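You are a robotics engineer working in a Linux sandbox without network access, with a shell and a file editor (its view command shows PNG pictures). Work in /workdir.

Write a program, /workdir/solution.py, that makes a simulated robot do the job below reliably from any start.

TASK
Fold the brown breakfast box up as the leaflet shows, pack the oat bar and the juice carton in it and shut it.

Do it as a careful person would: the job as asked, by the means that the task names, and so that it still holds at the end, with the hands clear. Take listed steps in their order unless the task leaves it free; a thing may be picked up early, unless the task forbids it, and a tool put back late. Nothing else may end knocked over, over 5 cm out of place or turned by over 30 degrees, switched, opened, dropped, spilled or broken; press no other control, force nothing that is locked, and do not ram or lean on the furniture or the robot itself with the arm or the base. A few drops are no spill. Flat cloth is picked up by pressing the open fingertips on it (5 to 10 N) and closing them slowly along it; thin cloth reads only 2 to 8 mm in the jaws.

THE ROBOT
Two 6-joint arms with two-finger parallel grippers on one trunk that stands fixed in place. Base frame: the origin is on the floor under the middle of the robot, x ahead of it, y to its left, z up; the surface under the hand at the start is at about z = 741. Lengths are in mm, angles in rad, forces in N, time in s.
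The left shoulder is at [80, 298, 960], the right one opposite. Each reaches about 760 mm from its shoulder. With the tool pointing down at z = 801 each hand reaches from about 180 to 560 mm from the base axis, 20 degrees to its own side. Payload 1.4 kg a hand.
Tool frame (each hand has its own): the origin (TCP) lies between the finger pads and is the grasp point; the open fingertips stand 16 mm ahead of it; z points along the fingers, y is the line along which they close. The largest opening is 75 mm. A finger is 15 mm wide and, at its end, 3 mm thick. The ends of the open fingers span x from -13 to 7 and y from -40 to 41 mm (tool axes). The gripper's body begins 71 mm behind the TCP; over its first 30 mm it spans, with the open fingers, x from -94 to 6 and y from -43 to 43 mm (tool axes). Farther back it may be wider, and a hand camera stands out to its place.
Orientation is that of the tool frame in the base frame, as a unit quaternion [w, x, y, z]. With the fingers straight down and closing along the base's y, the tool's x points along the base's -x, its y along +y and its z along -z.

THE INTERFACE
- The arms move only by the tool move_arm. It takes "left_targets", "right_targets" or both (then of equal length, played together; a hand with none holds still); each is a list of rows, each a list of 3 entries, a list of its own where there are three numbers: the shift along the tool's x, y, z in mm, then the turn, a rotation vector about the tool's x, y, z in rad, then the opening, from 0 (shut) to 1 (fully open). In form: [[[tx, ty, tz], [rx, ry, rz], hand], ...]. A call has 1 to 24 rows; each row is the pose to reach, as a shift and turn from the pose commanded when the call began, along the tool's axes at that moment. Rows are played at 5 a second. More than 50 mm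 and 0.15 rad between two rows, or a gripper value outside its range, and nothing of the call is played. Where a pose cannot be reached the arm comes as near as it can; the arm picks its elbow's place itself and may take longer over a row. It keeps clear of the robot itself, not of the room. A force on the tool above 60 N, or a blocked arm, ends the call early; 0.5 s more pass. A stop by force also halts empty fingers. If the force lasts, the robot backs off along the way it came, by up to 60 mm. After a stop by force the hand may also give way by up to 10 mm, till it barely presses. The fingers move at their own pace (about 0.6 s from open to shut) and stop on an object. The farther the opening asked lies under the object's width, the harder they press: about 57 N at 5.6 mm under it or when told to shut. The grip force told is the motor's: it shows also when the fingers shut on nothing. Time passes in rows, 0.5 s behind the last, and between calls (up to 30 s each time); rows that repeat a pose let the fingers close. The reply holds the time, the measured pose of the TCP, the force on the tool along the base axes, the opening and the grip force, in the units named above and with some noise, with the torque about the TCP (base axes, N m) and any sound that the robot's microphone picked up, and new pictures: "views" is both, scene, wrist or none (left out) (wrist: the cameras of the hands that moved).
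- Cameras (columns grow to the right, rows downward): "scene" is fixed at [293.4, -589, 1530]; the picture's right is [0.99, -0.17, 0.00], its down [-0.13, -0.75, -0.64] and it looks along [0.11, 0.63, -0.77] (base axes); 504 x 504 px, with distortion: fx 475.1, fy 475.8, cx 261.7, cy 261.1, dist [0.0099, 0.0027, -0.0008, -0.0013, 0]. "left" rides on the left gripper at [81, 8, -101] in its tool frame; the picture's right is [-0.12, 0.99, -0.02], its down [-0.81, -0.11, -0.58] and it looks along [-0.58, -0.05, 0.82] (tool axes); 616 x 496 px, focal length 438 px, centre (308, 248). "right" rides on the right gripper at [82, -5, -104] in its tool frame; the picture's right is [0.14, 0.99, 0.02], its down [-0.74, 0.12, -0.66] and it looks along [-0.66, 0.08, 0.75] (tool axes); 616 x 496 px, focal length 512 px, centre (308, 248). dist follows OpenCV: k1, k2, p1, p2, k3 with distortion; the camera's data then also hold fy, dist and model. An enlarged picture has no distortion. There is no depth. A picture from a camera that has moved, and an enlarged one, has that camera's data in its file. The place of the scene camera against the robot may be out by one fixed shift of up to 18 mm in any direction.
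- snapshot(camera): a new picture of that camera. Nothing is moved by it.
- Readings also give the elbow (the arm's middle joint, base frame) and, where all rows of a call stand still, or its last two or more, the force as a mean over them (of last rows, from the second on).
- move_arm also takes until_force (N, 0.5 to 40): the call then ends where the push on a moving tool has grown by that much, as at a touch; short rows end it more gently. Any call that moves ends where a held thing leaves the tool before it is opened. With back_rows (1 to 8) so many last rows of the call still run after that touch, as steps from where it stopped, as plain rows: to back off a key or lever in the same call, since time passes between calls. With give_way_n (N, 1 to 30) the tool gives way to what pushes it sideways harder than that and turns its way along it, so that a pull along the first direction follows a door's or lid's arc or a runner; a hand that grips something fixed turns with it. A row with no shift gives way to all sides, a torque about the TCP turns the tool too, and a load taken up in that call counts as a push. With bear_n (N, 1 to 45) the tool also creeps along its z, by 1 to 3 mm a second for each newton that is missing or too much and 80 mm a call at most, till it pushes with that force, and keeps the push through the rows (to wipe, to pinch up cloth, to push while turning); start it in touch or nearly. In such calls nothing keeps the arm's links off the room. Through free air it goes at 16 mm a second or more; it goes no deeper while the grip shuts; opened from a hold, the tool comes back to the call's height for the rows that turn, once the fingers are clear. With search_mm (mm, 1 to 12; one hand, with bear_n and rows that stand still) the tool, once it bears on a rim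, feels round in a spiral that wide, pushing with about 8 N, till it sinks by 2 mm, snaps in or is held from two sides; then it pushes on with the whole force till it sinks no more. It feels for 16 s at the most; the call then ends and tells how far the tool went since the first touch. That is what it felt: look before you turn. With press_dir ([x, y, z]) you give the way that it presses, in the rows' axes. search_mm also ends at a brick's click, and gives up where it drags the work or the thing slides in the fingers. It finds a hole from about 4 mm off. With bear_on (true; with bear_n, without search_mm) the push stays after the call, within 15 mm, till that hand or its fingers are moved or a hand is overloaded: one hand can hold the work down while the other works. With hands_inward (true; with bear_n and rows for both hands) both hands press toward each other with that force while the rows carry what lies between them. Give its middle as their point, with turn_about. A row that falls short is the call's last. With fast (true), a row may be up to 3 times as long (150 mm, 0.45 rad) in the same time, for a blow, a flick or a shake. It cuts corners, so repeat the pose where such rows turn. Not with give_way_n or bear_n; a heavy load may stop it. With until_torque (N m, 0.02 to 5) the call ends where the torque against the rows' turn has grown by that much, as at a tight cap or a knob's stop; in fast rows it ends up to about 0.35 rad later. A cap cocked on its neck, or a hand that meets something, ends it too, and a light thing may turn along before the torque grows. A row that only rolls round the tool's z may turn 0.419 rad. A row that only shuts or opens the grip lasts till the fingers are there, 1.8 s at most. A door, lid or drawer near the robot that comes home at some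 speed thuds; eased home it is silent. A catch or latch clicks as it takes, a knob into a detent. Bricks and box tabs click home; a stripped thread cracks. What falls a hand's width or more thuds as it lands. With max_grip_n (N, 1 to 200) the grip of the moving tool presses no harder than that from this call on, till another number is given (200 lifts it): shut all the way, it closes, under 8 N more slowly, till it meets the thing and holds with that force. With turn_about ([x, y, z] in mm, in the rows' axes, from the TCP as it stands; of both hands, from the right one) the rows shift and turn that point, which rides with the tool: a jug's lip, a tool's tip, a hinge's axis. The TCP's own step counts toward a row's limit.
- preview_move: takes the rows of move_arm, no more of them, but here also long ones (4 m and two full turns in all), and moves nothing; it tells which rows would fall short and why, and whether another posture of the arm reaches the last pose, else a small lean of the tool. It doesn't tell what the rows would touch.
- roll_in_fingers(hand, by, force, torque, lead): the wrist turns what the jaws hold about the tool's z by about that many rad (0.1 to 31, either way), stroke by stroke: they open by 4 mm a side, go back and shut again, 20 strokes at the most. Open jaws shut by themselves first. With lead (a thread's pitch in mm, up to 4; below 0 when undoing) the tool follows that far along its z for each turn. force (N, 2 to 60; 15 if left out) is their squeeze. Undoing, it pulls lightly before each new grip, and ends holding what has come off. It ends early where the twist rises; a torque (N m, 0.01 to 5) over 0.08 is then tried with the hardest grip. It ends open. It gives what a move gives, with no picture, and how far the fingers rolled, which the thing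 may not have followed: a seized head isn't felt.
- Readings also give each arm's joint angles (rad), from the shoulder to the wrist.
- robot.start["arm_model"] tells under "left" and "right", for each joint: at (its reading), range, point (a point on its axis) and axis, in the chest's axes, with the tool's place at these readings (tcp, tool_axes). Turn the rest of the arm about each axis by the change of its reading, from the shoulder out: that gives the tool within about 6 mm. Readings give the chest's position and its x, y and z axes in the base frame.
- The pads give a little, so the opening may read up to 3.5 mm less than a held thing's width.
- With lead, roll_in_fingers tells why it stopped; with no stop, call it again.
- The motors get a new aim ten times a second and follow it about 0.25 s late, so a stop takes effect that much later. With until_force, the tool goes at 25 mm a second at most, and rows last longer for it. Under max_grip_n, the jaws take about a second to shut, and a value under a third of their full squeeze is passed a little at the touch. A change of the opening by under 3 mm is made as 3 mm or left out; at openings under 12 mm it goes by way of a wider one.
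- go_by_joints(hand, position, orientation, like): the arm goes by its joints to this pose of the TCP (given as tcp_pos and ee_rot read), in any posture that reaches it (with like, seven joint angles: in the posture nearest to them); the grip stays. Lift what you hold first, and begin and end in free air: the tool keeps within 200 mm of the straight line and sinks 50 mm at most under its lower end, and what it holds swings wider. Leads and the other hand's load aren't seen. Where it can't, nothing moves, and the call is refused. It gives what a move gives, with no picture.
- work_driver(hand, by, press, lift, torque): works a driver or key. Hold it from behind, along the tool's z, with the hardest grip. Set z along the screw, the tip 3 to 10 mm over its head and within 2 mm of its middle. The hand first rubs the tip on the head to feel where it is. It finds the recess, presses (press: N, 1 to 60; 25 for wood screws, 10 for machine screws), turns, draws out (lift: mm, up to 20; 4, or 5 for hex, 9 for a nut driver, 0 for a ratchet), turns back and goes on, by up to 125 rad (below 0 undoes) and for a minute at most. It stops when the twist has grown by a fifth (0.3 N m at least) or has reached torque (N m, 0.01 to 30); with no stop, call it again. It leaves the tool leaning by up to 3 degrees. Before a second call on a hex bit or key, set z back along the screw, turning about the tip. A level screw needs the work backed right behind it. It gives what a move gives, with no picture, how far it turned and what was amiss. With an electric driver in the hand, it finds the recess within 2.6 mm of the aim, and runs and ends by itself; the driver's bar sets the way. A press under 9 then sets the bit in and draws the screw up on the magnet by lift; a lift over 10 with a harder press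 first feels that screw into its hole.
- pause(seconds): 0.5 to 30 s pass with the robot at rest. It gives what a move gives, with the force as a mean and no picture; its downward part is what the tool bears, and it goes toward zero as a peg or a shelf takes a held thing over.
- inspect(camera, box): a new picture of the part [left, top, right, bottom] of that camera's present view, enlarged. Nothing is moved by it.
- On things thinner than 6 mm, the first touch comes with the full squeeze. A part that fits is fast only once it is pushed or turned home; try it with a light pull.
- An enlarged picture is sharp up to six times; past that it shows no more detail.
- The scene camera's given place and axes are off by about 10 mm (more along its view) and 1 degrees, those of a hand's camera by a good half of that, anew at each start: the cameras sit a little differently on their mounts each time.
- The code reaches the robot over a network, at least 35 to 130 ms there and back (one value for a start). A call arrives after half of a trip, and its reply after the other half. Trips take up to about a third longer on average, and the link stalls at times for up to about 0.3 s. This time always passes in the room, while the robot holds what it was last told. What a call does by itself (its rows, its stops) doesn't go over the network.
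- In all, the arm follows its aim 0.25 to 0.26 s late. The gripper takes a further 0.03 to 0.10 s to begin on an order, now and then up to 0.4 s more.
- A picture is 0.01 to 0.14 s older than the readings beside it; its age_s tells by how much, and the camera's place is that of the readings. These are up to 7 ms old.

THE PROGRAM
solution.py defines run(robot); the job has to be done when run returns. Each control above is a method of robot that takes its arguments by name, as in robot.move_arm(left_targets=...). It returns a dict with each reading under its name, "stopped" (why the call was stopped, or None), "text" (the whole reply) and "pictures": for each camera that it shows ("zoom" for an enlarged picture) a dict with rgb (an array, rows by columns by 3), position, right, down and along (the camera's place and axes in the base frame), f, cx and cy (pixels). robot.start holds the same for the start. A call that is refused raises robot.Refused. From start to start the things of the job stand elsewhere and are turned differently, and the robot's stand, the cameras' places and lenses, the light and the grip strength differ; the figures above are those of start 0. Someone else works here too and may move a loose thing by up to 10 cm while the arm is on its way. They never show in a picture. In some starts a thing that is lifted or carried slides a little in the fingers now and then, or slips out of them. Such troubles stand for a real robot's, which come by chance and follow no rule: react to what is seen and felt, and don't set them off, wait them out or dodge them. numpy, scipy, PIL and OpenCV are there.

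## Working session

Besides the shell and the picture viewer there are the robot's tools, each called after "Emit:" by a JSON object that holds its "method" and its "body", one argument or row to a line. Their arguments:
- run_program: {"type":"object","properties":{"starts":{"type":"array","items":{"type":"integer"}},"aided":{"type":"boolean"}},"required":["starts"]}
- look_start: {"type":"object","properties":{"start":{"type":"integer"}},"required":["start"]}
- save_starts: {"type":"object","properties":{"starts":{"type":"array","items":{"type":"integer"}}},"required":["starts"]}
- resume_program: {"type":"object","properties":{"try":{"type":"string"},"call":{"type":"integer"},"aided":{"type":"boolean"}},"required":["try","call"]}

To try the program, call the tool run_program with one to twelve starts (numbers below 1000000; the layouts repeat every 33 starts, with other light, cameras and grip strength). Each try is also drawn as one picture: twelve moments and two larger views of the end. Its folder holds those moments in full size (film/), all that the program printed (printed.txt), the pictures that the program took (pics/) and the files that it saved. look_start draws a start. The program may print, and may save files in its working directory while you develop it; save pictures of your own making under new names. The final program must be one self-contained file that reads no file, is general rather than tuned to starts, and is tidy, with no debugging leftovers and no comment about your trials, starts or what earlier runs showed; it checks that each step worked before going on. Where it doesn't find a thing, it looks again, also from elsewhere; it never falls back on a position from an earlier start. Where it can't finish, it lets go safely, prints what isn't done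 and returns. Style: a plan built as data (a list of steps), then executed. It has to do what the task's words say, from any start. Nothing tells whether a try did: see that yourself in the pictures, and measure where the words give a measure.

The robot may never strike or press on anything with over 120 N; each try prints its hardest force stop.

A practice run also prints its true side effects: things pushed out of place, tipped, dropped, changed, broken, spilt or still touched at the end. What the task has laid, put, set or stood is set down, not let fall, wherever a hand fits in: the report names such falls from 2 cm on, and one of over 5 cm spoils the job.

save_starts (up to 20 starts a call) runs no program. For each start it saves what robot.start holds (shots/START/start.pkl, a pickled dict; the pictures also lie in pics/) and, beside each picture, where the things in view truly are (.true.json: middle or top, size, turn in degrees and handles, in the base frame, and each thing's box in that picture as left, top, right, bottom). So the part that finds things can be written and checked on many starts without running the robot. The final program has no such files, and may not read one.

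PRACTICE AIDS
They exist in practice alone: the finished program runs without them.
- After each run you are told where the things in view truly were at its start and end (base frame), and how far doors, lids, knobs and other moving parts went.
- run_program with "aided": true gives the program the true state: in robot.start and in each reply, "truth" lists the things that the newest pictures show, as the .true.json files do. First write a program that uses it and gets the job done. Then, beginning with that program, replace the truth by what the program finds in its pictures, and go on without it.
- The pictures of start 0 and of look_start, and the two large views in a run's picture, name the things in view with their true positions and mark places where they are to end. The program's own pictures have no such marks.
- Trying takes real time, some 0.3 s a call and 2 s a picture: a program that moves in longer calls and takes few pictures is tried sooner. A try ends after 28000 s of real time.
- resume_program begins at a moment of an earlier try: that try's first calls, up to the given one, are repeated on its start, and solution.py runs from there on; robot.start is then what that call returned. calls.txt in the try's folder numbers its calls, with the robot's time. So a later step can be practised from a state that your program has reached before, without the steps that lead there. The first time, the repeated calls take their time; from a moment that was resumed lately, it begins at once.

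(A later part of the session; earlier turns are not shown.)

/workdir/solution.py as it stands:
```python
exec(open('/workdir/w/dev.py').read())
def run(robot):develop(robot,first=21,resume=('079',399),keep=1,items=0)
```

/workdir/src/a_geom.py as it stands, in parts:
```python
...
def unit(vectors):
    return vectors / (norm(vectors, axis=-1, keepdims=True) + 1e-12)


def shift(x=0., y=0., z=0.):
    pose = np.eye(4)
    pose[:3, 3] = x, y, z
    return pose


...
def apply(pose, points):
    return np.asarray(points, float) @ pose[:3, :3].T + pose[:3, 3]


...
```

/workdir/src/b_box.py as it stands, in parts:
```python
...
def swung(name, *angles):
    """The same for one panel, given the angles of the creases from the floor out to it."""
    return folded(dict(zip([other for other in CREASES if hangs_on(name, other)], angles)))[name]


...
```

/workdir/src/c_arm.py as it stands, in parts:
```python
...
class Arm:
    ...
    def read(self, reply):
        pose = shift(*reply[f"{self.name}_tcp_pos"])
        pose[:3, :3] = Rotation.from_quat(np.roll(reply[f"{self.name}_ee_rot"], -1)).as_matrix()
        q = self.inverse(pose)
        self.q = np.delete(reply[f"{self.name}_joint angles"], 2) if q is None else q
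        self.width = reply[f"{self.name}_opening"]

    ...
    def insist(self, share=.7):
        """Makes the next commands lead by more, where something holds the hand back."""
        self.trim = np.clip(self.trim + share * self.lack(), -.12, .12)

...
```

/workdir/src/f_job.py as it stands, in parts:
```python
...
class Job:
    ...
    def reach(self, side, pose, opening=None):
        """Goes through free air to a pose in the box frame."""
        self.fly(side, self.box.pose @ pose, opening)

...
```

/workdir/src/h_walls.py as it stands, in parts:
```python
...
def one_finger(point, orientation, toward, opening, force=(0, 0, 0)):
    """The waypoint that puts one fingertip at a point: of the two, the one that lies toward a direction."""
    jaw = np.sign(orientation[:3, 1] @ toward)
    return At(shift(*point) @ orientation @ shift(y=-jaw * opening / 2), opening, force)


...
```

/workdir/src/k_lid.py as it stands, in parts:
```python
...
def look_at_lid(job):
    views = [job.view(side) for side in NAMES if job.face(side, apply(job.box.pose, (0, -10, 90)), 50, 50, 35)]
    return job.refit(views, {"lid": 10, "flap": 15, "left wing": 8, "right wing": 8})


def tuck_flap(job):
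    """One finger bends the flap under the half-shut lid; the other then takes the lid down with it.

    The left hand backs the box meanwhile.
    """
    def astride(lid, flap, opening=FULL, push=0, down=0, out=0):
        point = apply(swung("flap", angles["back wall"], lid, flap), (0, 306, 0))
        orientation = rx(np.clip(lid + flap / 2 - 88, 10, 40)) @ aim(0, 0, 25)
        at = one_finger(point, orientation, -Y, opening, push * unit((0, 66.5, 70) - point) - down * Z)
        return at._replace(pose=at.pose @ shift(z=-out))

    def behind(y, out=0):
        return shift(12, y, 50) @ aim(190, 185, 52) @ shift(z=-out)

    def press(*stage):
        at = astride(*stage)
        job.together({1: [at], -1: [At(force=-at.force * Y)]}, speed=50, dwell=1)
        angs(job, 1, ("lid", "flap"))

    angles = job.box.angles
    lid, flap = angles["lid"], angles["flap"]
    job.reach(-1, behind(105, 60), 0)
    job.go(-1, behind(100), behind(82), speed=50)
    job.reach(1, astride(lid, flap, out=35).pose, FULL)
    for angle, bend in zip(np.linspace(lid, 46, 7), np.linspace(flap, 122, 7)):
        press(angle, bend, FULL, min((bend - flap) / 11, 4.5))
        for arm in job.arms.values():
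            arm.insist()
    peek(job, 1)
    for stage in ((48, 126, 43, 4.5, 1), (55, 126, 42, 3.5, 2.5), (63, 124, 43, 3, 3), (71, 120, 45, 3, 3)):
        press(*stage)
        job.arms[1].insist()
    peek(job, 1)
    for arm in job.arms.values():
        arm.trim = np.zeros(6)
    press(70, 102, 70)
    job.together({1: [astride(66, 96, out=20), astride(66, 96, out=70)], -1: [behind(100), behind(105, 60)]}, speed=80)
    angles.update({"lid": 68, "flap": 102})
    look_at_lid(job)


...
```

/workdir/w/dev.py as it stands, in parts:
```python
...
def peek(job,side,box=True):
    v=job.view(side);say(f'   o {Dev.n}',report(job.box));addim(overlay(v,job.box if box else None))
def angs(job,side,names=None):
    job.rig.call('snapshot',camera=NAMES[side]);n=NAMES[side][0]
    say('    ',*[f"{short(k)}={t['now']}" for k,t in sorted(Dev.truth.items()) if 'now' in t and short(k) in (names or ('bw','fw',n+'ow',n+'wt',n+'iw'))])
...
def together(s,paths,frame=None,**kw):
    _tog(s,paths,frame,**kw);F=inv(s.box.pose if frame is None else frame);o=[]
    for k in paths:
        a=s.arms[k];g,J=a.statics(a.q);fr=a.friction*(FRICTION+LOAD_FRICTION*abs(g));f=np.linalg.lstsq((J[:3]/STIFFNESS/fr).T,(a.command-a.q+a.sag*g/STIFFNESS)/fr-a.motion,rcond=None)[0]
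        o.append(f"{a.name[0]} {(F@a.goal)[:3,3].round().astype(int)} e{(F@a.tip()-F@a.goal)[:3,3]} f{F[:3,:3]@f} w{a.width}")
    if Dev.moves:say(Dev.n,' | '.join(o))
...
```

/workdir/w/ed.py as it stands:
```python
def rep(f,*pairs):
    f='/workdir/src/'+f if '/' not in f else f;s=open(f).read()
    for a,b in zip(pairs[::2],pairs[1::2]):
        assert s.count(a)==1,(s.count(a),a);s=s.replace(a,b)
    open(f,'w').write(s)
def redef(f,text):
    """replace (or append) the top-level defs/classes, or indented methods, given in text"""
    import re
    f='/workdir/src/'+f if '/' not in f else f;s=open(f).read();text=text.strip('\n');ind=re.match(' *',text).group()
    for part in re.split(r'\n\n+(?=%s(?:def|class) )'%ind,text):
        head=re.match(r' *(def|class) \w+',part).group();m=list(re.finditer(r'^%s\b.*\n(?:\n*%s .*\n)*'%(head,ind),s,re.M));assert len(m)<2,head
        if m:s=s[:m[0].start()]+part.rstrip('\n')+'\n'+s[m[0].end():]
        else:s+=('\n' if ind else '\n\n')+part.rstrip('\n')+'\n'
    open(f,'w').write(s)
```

Emit:
{"method": "resume_program", "body": {
  "try": "079_start6",
  "call": 399,
  "aided": true
}}

```text
start 6: the program ran to its end; ended at 1042 s after 45 calls; force stops 0; side effects: none; picture: runs/082_start6/film.png
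truly, at the start (base frame, mm): brown breakfast box middle [405.0, 51.0, 734.0], turned -86.0 degrees; oat bar middle [398.0, 422.0, 742.0], turned -111.0 degrees; brown breakfast box inside top [409.0, 51.0, 735.0], turned -86.0 degrees; juice carton middle [639.0, -189.0, 748.0], turned -176.0 degrees; brown breakfast box left front ear middle [297.0, 179.0, 734.0], turned to -0.0 degrees (shut 90.0, open 0.0); brown breakfast box left outer wall middle [396.0, 194.0, 734.0], turned to 0.0 degrees (shut 90.0, open 0.0); brown breakfast box left wall top middle [393.0, 231.0, 734.0], turned to 0.0 degrees (shut 90.0, open 0.0); brown breakfast box left inner wall middle [391.0, 269.0, 734.0], turned to 0.0 degrees (shut 90.0, open 0.0); brown breakfast box front wall middle [304.0, 45.0, 734.0], turned to 0.0 degrees (shut 90.0, open 0.0); brown breakfast box left back ear middle [496.0, 192.0, 734.0], turned to 0.0 degrees (shut 90.0, open 0.0); brown breakfast box back wall middle [506.0, 57.0, 734.0], turned to -0.0 degrees (shut 90.0, open 0.0); brown breakfast box right inner wall middle [418.0, -167.0, 734.0], turned to 0.0 degrees (shut 90.0, open 0.0); brown breakfast box right front ear middle [314.0, -90.0, 734.0], turned to -0.0 degrees (shut 90.0, open 0.0); brown breakfast box right outer wall middle [414.0, -92.0, 734.0], turned to 0.0 degrees (shut 90.0, open 0.0); brown breakfast box right wall top middle [416.0, -130.0, 734.0], turned to 0.0 degrees (shut 90.0, open 0.0); brown breakfast box left lid wing middle [598.0, 186.0, 734.0], turned to 0.0 degrees (shut 90.0, open 0.0)
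truly, at the end (base frame, mm): brown breakfast box middle [467.0, 0.0, 734.0], turned -88.0 degrees; brown breakfast box right wall top middle [470.0, -105.0, 803.0], turned to 85.8 degrees (shut 90.0, open 0.0); brown breakfast box right lid wing middle [465.0, -98.0, 797.0], turned to 88.8 degrees (shut 90.0, open 0.0); brown breakfast box left wall top middle [464.0, 105.0, 803.0], turned to 85.9 degrees (shut 90.0, open 0.0); brown breakfast box left lid wing middle [458.0, 97.0, 797.0], turned to 88.8 degrees (shut 90.0, open 0.0); brown breakfast box right outer wall middle [471.0, -108.0, 769.0], turned to 89.6 degrees (shut 90.0, open 0.0); brown breakfast box right inner wall middle [470.0, -101.0, 769.0], turned to 93.6 degrees (shut 90.0, open 0.0); brown breakfast box left outer wall middle [464.0, 109.0, 769.0], turned to 89.6 degrees (shut 90.0, open 0.0); brown breakfast box left inner wall middle [464.0, 101.0, 769.0], turned to 93.5 degrees (shut 90.0, open 0.0); brown breakfast box lid middle [470.0, 0.0, 821.0], turned to 72.5 degrees (shut 90.0, open 0.0); brown breakfast box tuck flap middle [386.0, -3.0, 818.0], turned to 61.4 degrees (shut 90.0, open 0.0); brown breakfast box front wall middle [401.0, -2.0, 768.0], turned to 91.1 degrees (shut 90.0, open 0.0); brown breakfast box back wall middle [533.0, 2.0, 769.0], turned to 91.1 degrees (shut 90.0, open 0.0); leaflet middle [849.0, 74.0, 865.0], turned -87.0 degrees
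truly, parts that move: brown breakfast box left front ear turns from 90 (shut) to 0 (open) degrees: -0 at the start, -0 to 89.6 on the way, 89.6 at the end; brown breakfast box left outer wall turns from 90 (shut) to 0 (open) degrees: 0 at the start, 0 to 89.6 on the way, 89.6 at the end; brown breakfast box left wall top turns from 90 (shut) to 0 (open) degrees: 0 at the start, 0 to 85.9 on the way, 85.9 at the end; brown breakfast box left inner wall turns from 90 (shut) to 0 (open) degrees: 0 at the start, 0 to 93.5 on the way, 93.5 at the end; brown breakfast box front wall turns from 90 (shut) to 0 (open) degrees: 0 at the start, 0 to 91.1 on the way, 91.1 at the end; brown breakfast box left back ear turns from 90 (shut) to 0 (open) degrees: 0 at the start, 0 to 0 on the way, 0 at the end; brown breakfast box back wall turns from 90 (shut) to 0 (open) degrees: -0 at the start, -0 to 91.1 on the way, 91.1 at the end; brown breakfast box right inner wall turns from 90 (shut) to 0 (open) degrees: 0 at the start, 0 to 93.6 on the way, 93.6 at the end
done 85s
```

```bash
cd /workdir && w/lg
```

```text
082_start6
== 399: 21 tuck the flap in
401 l [12 82 50] e[-0.9 -0.2 2.4] f[0.3 0.1 -0.2] w0.0
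403 r [0 -31 172] e[-0.5 -0.6 -0.1] f[0.2 -0.1 0.4] w75.1 | l [12 82 50] e[0.2 -0.2 2. ] f[-0.1 -0.1 0. ] w0.0
 flap=42.3 lid=45.5
405 r [0 -31 162] e[-1.6 0.3 1. ] f[-0. 1.3 -0.9] w75.1 | l [12 82 50] e[0.2 -0.5 1.5] f[-0.6 -1.5 0.4] w0.0
 flap=55.7 lid=45.5
407 r [0 -29 152] e[-1. 1.5 1.3] f[-0.5 2.9 -2.6] w75.1 | l [12 82 50] e[0.4 -0.5 1.2] f[-1.1 -2.9 0.6] w0.0
 flap=71.6 lid=45.5
409 r [0 -24 143] e[-0.8 2.7 1.6] f[-0.3 3.7 -3.1] w75.1 | l [12 82 50] e[0.3 -0.9 1.5] f[-1.4 -4.2 0.9] w0.0
 flap=88.5 lid=45.6
411 r [0 -18 136] e[-0.9 0.2 0.2] f[0.2 4.1 -2.5] w75.1 | l [12 82 50] e[-0. -1.3 2.1] f[-1.2 -4.7 0.8] w0.0
 flap=100.8 lid=47.7
413 r [0 -10 131] e[-1.1 -1.4 1.9] f[-0.2 5.1 -4.1] w75.1 | l [12 82 50] e[0. -2. 2.6] f[-1.2 -4.4 1.2] w0.0
 flap=113.4 lid=47.7
415 r [0 -3 132] e[2.7 -3.5 -4.4] f[0.3 4.4 -2.1] w75.1 | l [12 82 50] e[-0.1 -3.2 4.2] f[-0.7 -3.6 1.2] w0.0
 flap=126.2 lid=47.2
 o 417 ERR [-0.4 2. -0.2] -1.9 flap=40(127) rwt=90(86) riw=90(94) lwt=90(86)
418 r [0 -17 124] e[4.9 4.5 -1.7] f[-0.1 3.4 -2.5] w43.2 | l [12 82 50] e[-0.1 -3. 4. ] f[-0.3 -3. 1.2] w0.0
 flap=134.0 lid=43.8
420 r [0 -23 114] e[3.1 6. 2.5] f[0.2 0.8 -1.9] w41.6 | l [12 82 50] e[0.3 -3.1 4.2] f[-0.4 -2.2 1.5] w0.0
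 flap=136.2 lid=47.7
422 r [0 -29 101] e[3.6 4.9 1.4] f[0.4 -1.4 -1.4] w42.7 | l [12 82 50] e[1. -3.7 4. ] f[-0.5 -1.8 1.5] w0.0
 flap=135.9 lid=56.2
424 r [0 -33 86] e[2.5 5.7 8.7] f[-2.1 1.7 -5.3] w43.7 | l [12 82 50] e[1. -3.6 4. ] f[-0.5 -1.8 1.5] w0.0
 flap=134.9 lid=59.9
 o 426 ERR [-0.5 3.6 -0.2] -1.7 lid=45(60) flap=40(135) rwt=90(86) riw=90(94) lwt=90(86)
427 r [0 -34 92] e[2.3 9.7 7.8] f[-1.8 0.6 -3.1] w70.2 | l [12 82 50] e[2.3 -1.6 3.9] f[-0.6 0.1 0.6] w0.0
 flap=106.9 lid=49.6
429 r [30 -61 157] e[-1.2 2.2 2.7] f[-0.3 0.2 -0.9] w75.1 | l [-35 101 87] e[-2.7 2.5 2.5] f[1.1 0.3 -1. ] w0.0
 # 433 0.92/592 moved [0.4 -8.4 0.4] 2.6 ERR [-0.4 -1.5 0.2] -0.2 lid=41(41) flap=78(78) rwt=90(86) riw=90(94) rw=81(88) lwt=90(86) lw=84(88)
== 433: 22 press the lid shut
437 r [0 -49 71] e[0.5 7.9 6.8] f[-0.6 -0.5 -12.3] w59.9
 o 439 ERR [-0.4 -1.5 0.2] -0.2 lid=41(87) flap=78(43) rwt=90(86) riw=90(94) rw=81(89) lwt=90(86) lw=84(89)
440 r [0 -51 131] e[-4.4 10.8 9.5] f[-0.5 -0.4 -4.1] w59.9
 # 444 0.99/584 moved [0.3 1.1 0. ] 0.1 ERR [-0.1 -0.4 0.2] -0.1 lid=72(72) flap=62(61) rwt=90(86) riw=90(94) rw=77(89) lwt=90(86) lw=80(89)
== 444: end
done 85s
```

View /workdir/w/m.png

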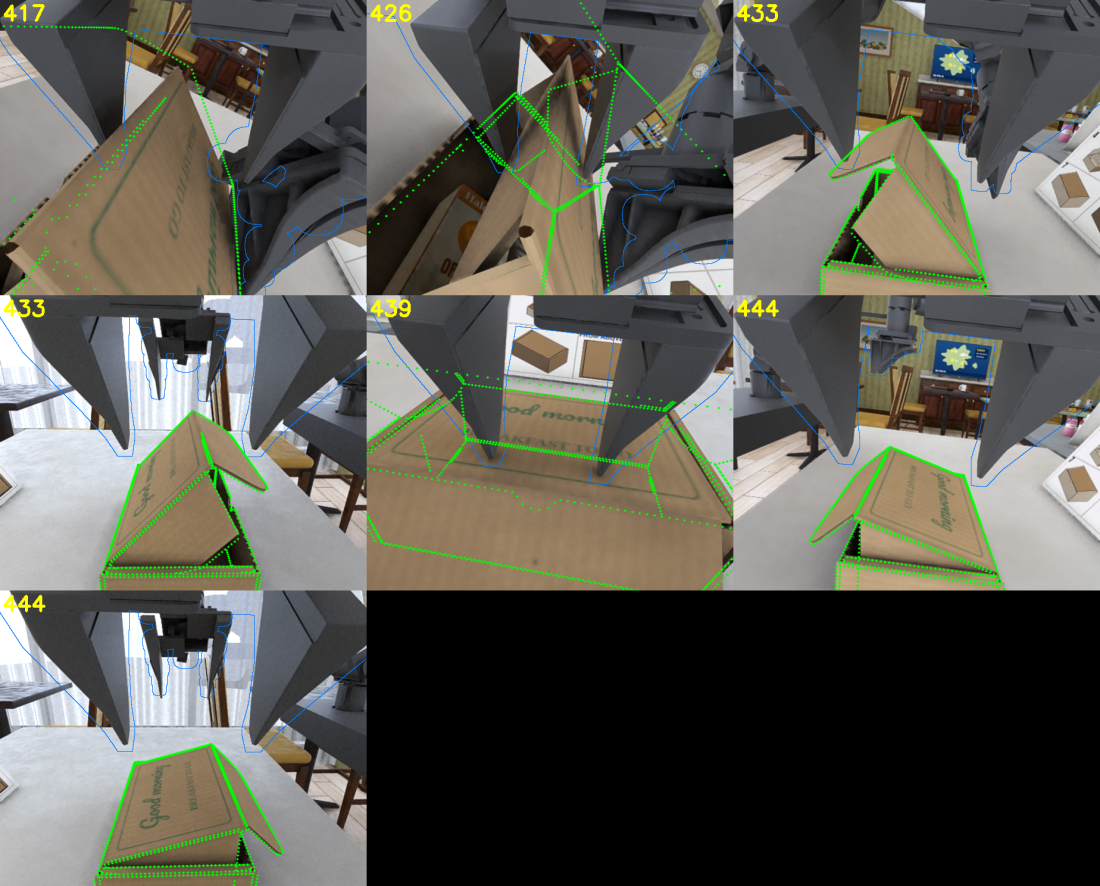

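```bash
cd /workdir && python - <<'E'
exec(open('w/ed.py').read())
redef('k_lid.py','''
def tuck_flap(job):
    """One finger bends the flap under the half-shut lid; the other then takes the lid down with it.

    The left hand backs the box meanwhile.
    """
    def on_flap(lid, flap, push=0):
        point = apply(swung("flap", angles["back wall"], lid, flap), (0, 301, 0))
        opening = np.interp(flap, (90, 120), (FULL, 56))
        return one_finger(point, rx(8) @ aim(0, 0, 25), -Y, opening, push * unit((0, 66.5, 70) - point))

    def on_lid(lid, tilt, opening, push, down):
        point = apply(swung("lid", angles["back wall"], lid), (0, 220, 0))
        return one_finger(point, rx(tilt) @ aim(0, 0, 25), Y, opening, push * Y - down * Z)

    def behind(y, out=0):
        return shift(10, y, 50) @ aim(190, 185, 52) @ shift(z=-out)

    def press(at):
        job.together({1: [at], -1: [At(force=-at.force * Y)]}, speed=50, dwell=1)
        for arm in job.arms.values():
            arm.insist()
        angs(job, 1, ("lid", "flap"))

    angles = job.box.angles
    lid, flap = angles["lid"], angles["flap"]
    job.reach(-1, behind(105, 60), 0)
    job.go(-1, behind(100), behind(82), speed=50)
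    job.reach(1, shift(0, -10, 35) @ on_flap(lid, flap).pose, FULL)
    for angle, bend in zip(np.linspace(lid, 46, 7), np.linspace(flap, 118, 7)):
        press(on_flap(angle, bend, min((bend - flap) / 10, 5)))
    for stage in ((49, 8, 45, 4, 4), (56, 15, 44, 2, 5.5), (63, 22, 44, 1, 6), (70, 27, 44, 1, 6.5), (71, 27, 44, 1, 6.5)):
        press(on_lid(*stage))
    peek(job, 1)
    for stage in ((72, 21, 52, 0, 6.5), (75, 10, 66, 0, 6.5), (83, 5, FULL, 0, 8), (90, 5, FULL, 0, 10)):
        press(on_lid(*stage))
    for arm in job.arms.values():
        arm.trim = np.zeros(6)
    job.together({1: [At(), shift(z=60) @ on_lid(90, 5, FULL, 0, 0).pose], -1: [behind(100), behind(105, 60)]}, speed=80)
    angles.update({"lid": 88, "flap": 92})
    look_at_lid(job)
''')
rep('k_lid.py','{"lid": 10, "flap": 15, "left wing": 8, "right wing": 8}','{"lid": 10, "flap": 15}')
E
python w/dry.py | grep -v hold_side | grep -v "^ *$" | grep -i "arm\|TROUBLE\|joint\|trunk\|Error\|fw"
```

```text
  gap 409 r ['press:93'] flap:-5f23@0.2 arm:17@0.2
  gap 409 l ['press:93'] bw:-2f34@0.5 lid:-2f34@0.5 arm:17@0.2
  gap 411 r ['press:93'] flap:-7f34@0.5 arm:12@0.2
  gap 411 l ['press:93'] bw:-2f34@0.5 lid:-2f34@0.5 arm:12@0.2
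  gap 413 r ['press:93'] flap:-7f34@0.5 arm:13@0.2
  gap 413 l ['press:93'] bw:-2f34@0.5 lid:-2f34@0.5 arm:13@0.2
  gap 415 r ['press:93'] flap:-8f41@0.5 arm:15@0.2
  gap 415 l ['press:93'] bw:-2f34@0.5 lid:-2f34@0.5 arm:15@0.2
  gap 428 r ['press:93'] fw:4f2@0.5 lid:-11f68@0.2 flap:-12f68@0.2
```

Emit:
{"method": "resume_program", "body": {
  "try": "079_start6",
  "call": 399,
  "aided": true
}}

```text
start 6: the program ran to its end; ended at 990 s after 20 calls; force stops 0; side effects: togo lid is still touched; togo flap is still touched; picture: runs/083_start6/film.png
truly, at the start (base frame, mm): brown breakfast box middle [405.0, 51.0, 734.0], turned -86.0 degrees; oat bar middle [398.0, 422.0, 742.0], turned -111.0 degrees; brown breakfast box inside top [409.0, 51.0, 735.0], turned -86.0 degrees; juice carton middle [639.0, -189.0, 748.0], turned -176.0 degrees; brown breakfast box left front ear middle [297.0, 179.0, 734.0], turned to -0.0 degrees (shut 90.0, open 0.0); brown breakfast box left outer wall middle [396.0, 194.0, 734.0], turned to 0.0 degrees (shut 90.0, open 0.0); brown breakfast box left wall top middle [393.0, 231.0, 734.0], turned to 0.0 degrees (shut 90.0, open 0.0); brown breakfast box left inner wall middle [391.0, 269.0, 734.0], turned to 0.0 degrees (shut 90.0, open 0.0); brown breakfast box front wall middle [304.0, 45.0, 734.0], turned to 0.0 degrees (shut 90.0, open 0.0); brown breakfast box left back ear middle [496.0, 192.0, 734.0], turned to 0.0 degrees (shut 90.0, open 0.0); brown breakfast box back wall middle [506.0, 57.0, 734.0], turned to -0.0 degrees (shut 90.0, open 0.0); brown breakfast box right inner wall middle [418.0, -167.0, 734.0], turned to 0.0 degrees (shut 90.0, open 0.0); brown breakfast box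 right front ear middle [314.0, -90.0, 734.0], turned to -0.0 degrees (shut 90.0, open 0.0); brown breakfast box right outer wall middle [414.0, -92.0, 734.0], turned to 0.0 degrees (shut 90.0, open 0.0); brown breakfast box right wall top middle [416.0, -130.0, 734.0], turned to 0.0 degrees (shut 90.0, open 0.0); brown breakfast box left lid wing middle [598.0, 186.0, 734.0], turned to 0.0 degrees (shut 90.0, open 0.0)
truly, at the end (base frame, mm): brown breakfast box middle [476.0, 0.0, 734.0], turned -90.0 degrees; juice carton middle [464.0, -35.0, 751.0], turned 4.0 degrees; brown breakfast box tuck flap middle [437.0, 0.0, 843.0], turned to 131.8 degrees (shut 90.0, open 0.0); brown breakfast box back wall middle [541.0, 0.0, 769.0], turned to 91.1 degrees (shut 90.0, open 0.0); brown breakfast box lid middle [486.0, 0.0, 839.0], turned to 55.6 degrees (shut 90.0, open 0.0); brown breakfast box front wall middle [409.0, 0.0, 768.0], turned to 89.5 degrees (shut 90.0, open 0.0); brown breakfast box right lid wing middle [471.0, -98.0, 817.0], turned to 88.4 degrees (shut 90.0, open 0.0); brown breakfast box left lid wing middle [471.0, 98.0, 817.0], turned to 88.4 degrees (shut 90.0, open 0.0); brown breakfast box right wall top middle [476.0, -105.0, 803.0], turned to 85.8 degrees (shut 90.0, open 0.0); brown breakfast box left wall top middle [475.0, 105.0, 803.0], turned to 85.9 degrees (shut 90.0, open 0.0); brown breakfast box right inner wall middle [476.0, -101.0, 769.0], turned to 93.6 degrees (shut 90.0, open 0.0); brown breakfast box left inner wall middle [475.0, 101.0, 769.0], turned to 93.5 degrees (shut 90.0, open 0.0); brown breakfast box right front ear middle [439.0, -105.0, 768.0], turned to 89.6 degrees (shut 90.0, open 0.0); brown breakfast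 box right outer wall middle [476.0, -108.0, 769.0], turned to 89.6 degrees (shut 90.0, open 0.0); brown breakfast box left outer wall middle [475.0, 109.0, 769.0], turned to 89.6 degrees (shut 90.0, open 0.0); leaflet middle [849.0, 74.0, 865.0], turned -87.0 degrees
truly, parts that move: brown breakfast box left front ear turns from 90 (shut) to 0 (open) degrees: -0 at the start, -0 to 89.6 on the way, 89.6 at the end; brown breakfast box left outer wall turns from 90 (shut) to 0 (open) degrees: 0 at the start, 0 to 89.6 on the way, 89.6 at the end; brown breakfast box left wall top turns from 90 (shut) to 0 (open) degrees: 0 at the start, 0 to 85.9 on the way, 85.9 at the end; brown breakfast box left inner wall turns from 90 (shut) to 0 (open) degrees: 0 at the start, 0 to 93.5 on the way, 93.5 at the end; brown breakfast box front wall turns from 90 (shut) to 0 (open) degrees: 0 at the start, 0 to 89.5 on the way, 89.5 at the end; brown breakfast box left back ear turns from 90 (shut) to 0 (open) degrees: 0 at the start, 0 to 0 on the way, 0 at the end; brown breakfast box back wall turns from 90 (shut) to 0 (open) degrees: -0 at the start, -0 to 91.1 on the way, 91.1 at the end; brown breakfast box right inner wall turns from 90 (shut) to 0 (open) degrees: 0 at the start, 0 to 93.6 on the way, 93.6 at the end
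TROUBLE 419 a move was stopped: stopped in row 3 (right hand): the held thing left the tool; the commanded pose is now the measured one ['tuck_flap:106', 'press:93', 'together:51']
```

```bash
cd /workdir && w/lg
```

```text
083_start6
== 399: 21 tuck the flap in
401 l [10 82 50] e[-0.5 -0.6 2.5] f[-0.4 -0.4 0.5] w0.0
403 r [0 -25 170] e[-1. 0.2 0.4] f[0.2 -0. 0.1] w75.1 | l [10 82 50] e[-0. -0.5 2.2] f[-0.7 -0.6 0.6] w0.0
 flap=43.5 lid=45.1
405 r [0 -26 162] e[-1.7 1.4 2.2] f[-0.3 1.6 -2.2] w75.1 | l [10 82 50] e[0.1 -0.7 2. ] f[-1.3 -2.2 1.1] w0.0
 flap=54.7 lid=45.1
407 r [0 -24 154] e[-1.5 1.9 2.5] f[-0. 2.4 -2.5] w75.1 | l [10 82 50] e[1.1 -3.4 4.4] f[-1.5 -2.7 1.7] w0.0
 flap=70.2 lid=45.2
409 r [0 -21 146] e[-0.8 -0.2 0.4] f[0.3 3.4 -2.5] w75.1 | l [10 82 50] e[1. -2.9 4.1] f[-1.8 -3.7 2.2] w0.0
 flap=83.0 lid=47.0
411 r [0 -16 140] e[-1.1 -0.8 -2.5] f[0.3 4.6 -2.9] w75.1 | l [10 82 50] e[1. -2.7 3.8] f[-2.1 -4.6 2.7] w0.0
 flap=98.0 lid=49.2
413 r [0 -14 134] e[-1.2 -3. 2. ] f[0.1 5.4 -4. ] w65.3 | l [10 82 50] e[1.3 -3.4 4.4] f[-2.1 -4.2 2.8] w0.0
 flap=107.3 lid=48.1
415 r [0 -11 130] e[-1.1 -1.9 3. ] f[0.1 5.7 -4.4] w57.8 | l [10 82 50] e[1.6 -3.7 5.5] f[-1.8 -3.4 2.7] w0.0
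 flap=122.2 lid=48.3
417 r [0 -20 123] e[1. 6.4 -2.3] f[0.4 4.1 -5.3] w45.1 | l [10 82 50] e[2.9 -0.8 7. ] f[-1.6 -2.3 2.3] w0.0
 flap=128.5 lid=49.3
 !! 419 ['stopped in row 3 (right hand): the held thing left the tool; the commanded pose is now the measured one'] stopped in row 3 (right hand): the held thing left the tool; the commanded
TROUBLE 419 a move was stopped: stopped in row 3 (right hand): the held thing left the tool; the commanded pose is now the measured one ['tuck_flap:106', 'press:93', 'together:51']
```

View /workdir/w/m.png

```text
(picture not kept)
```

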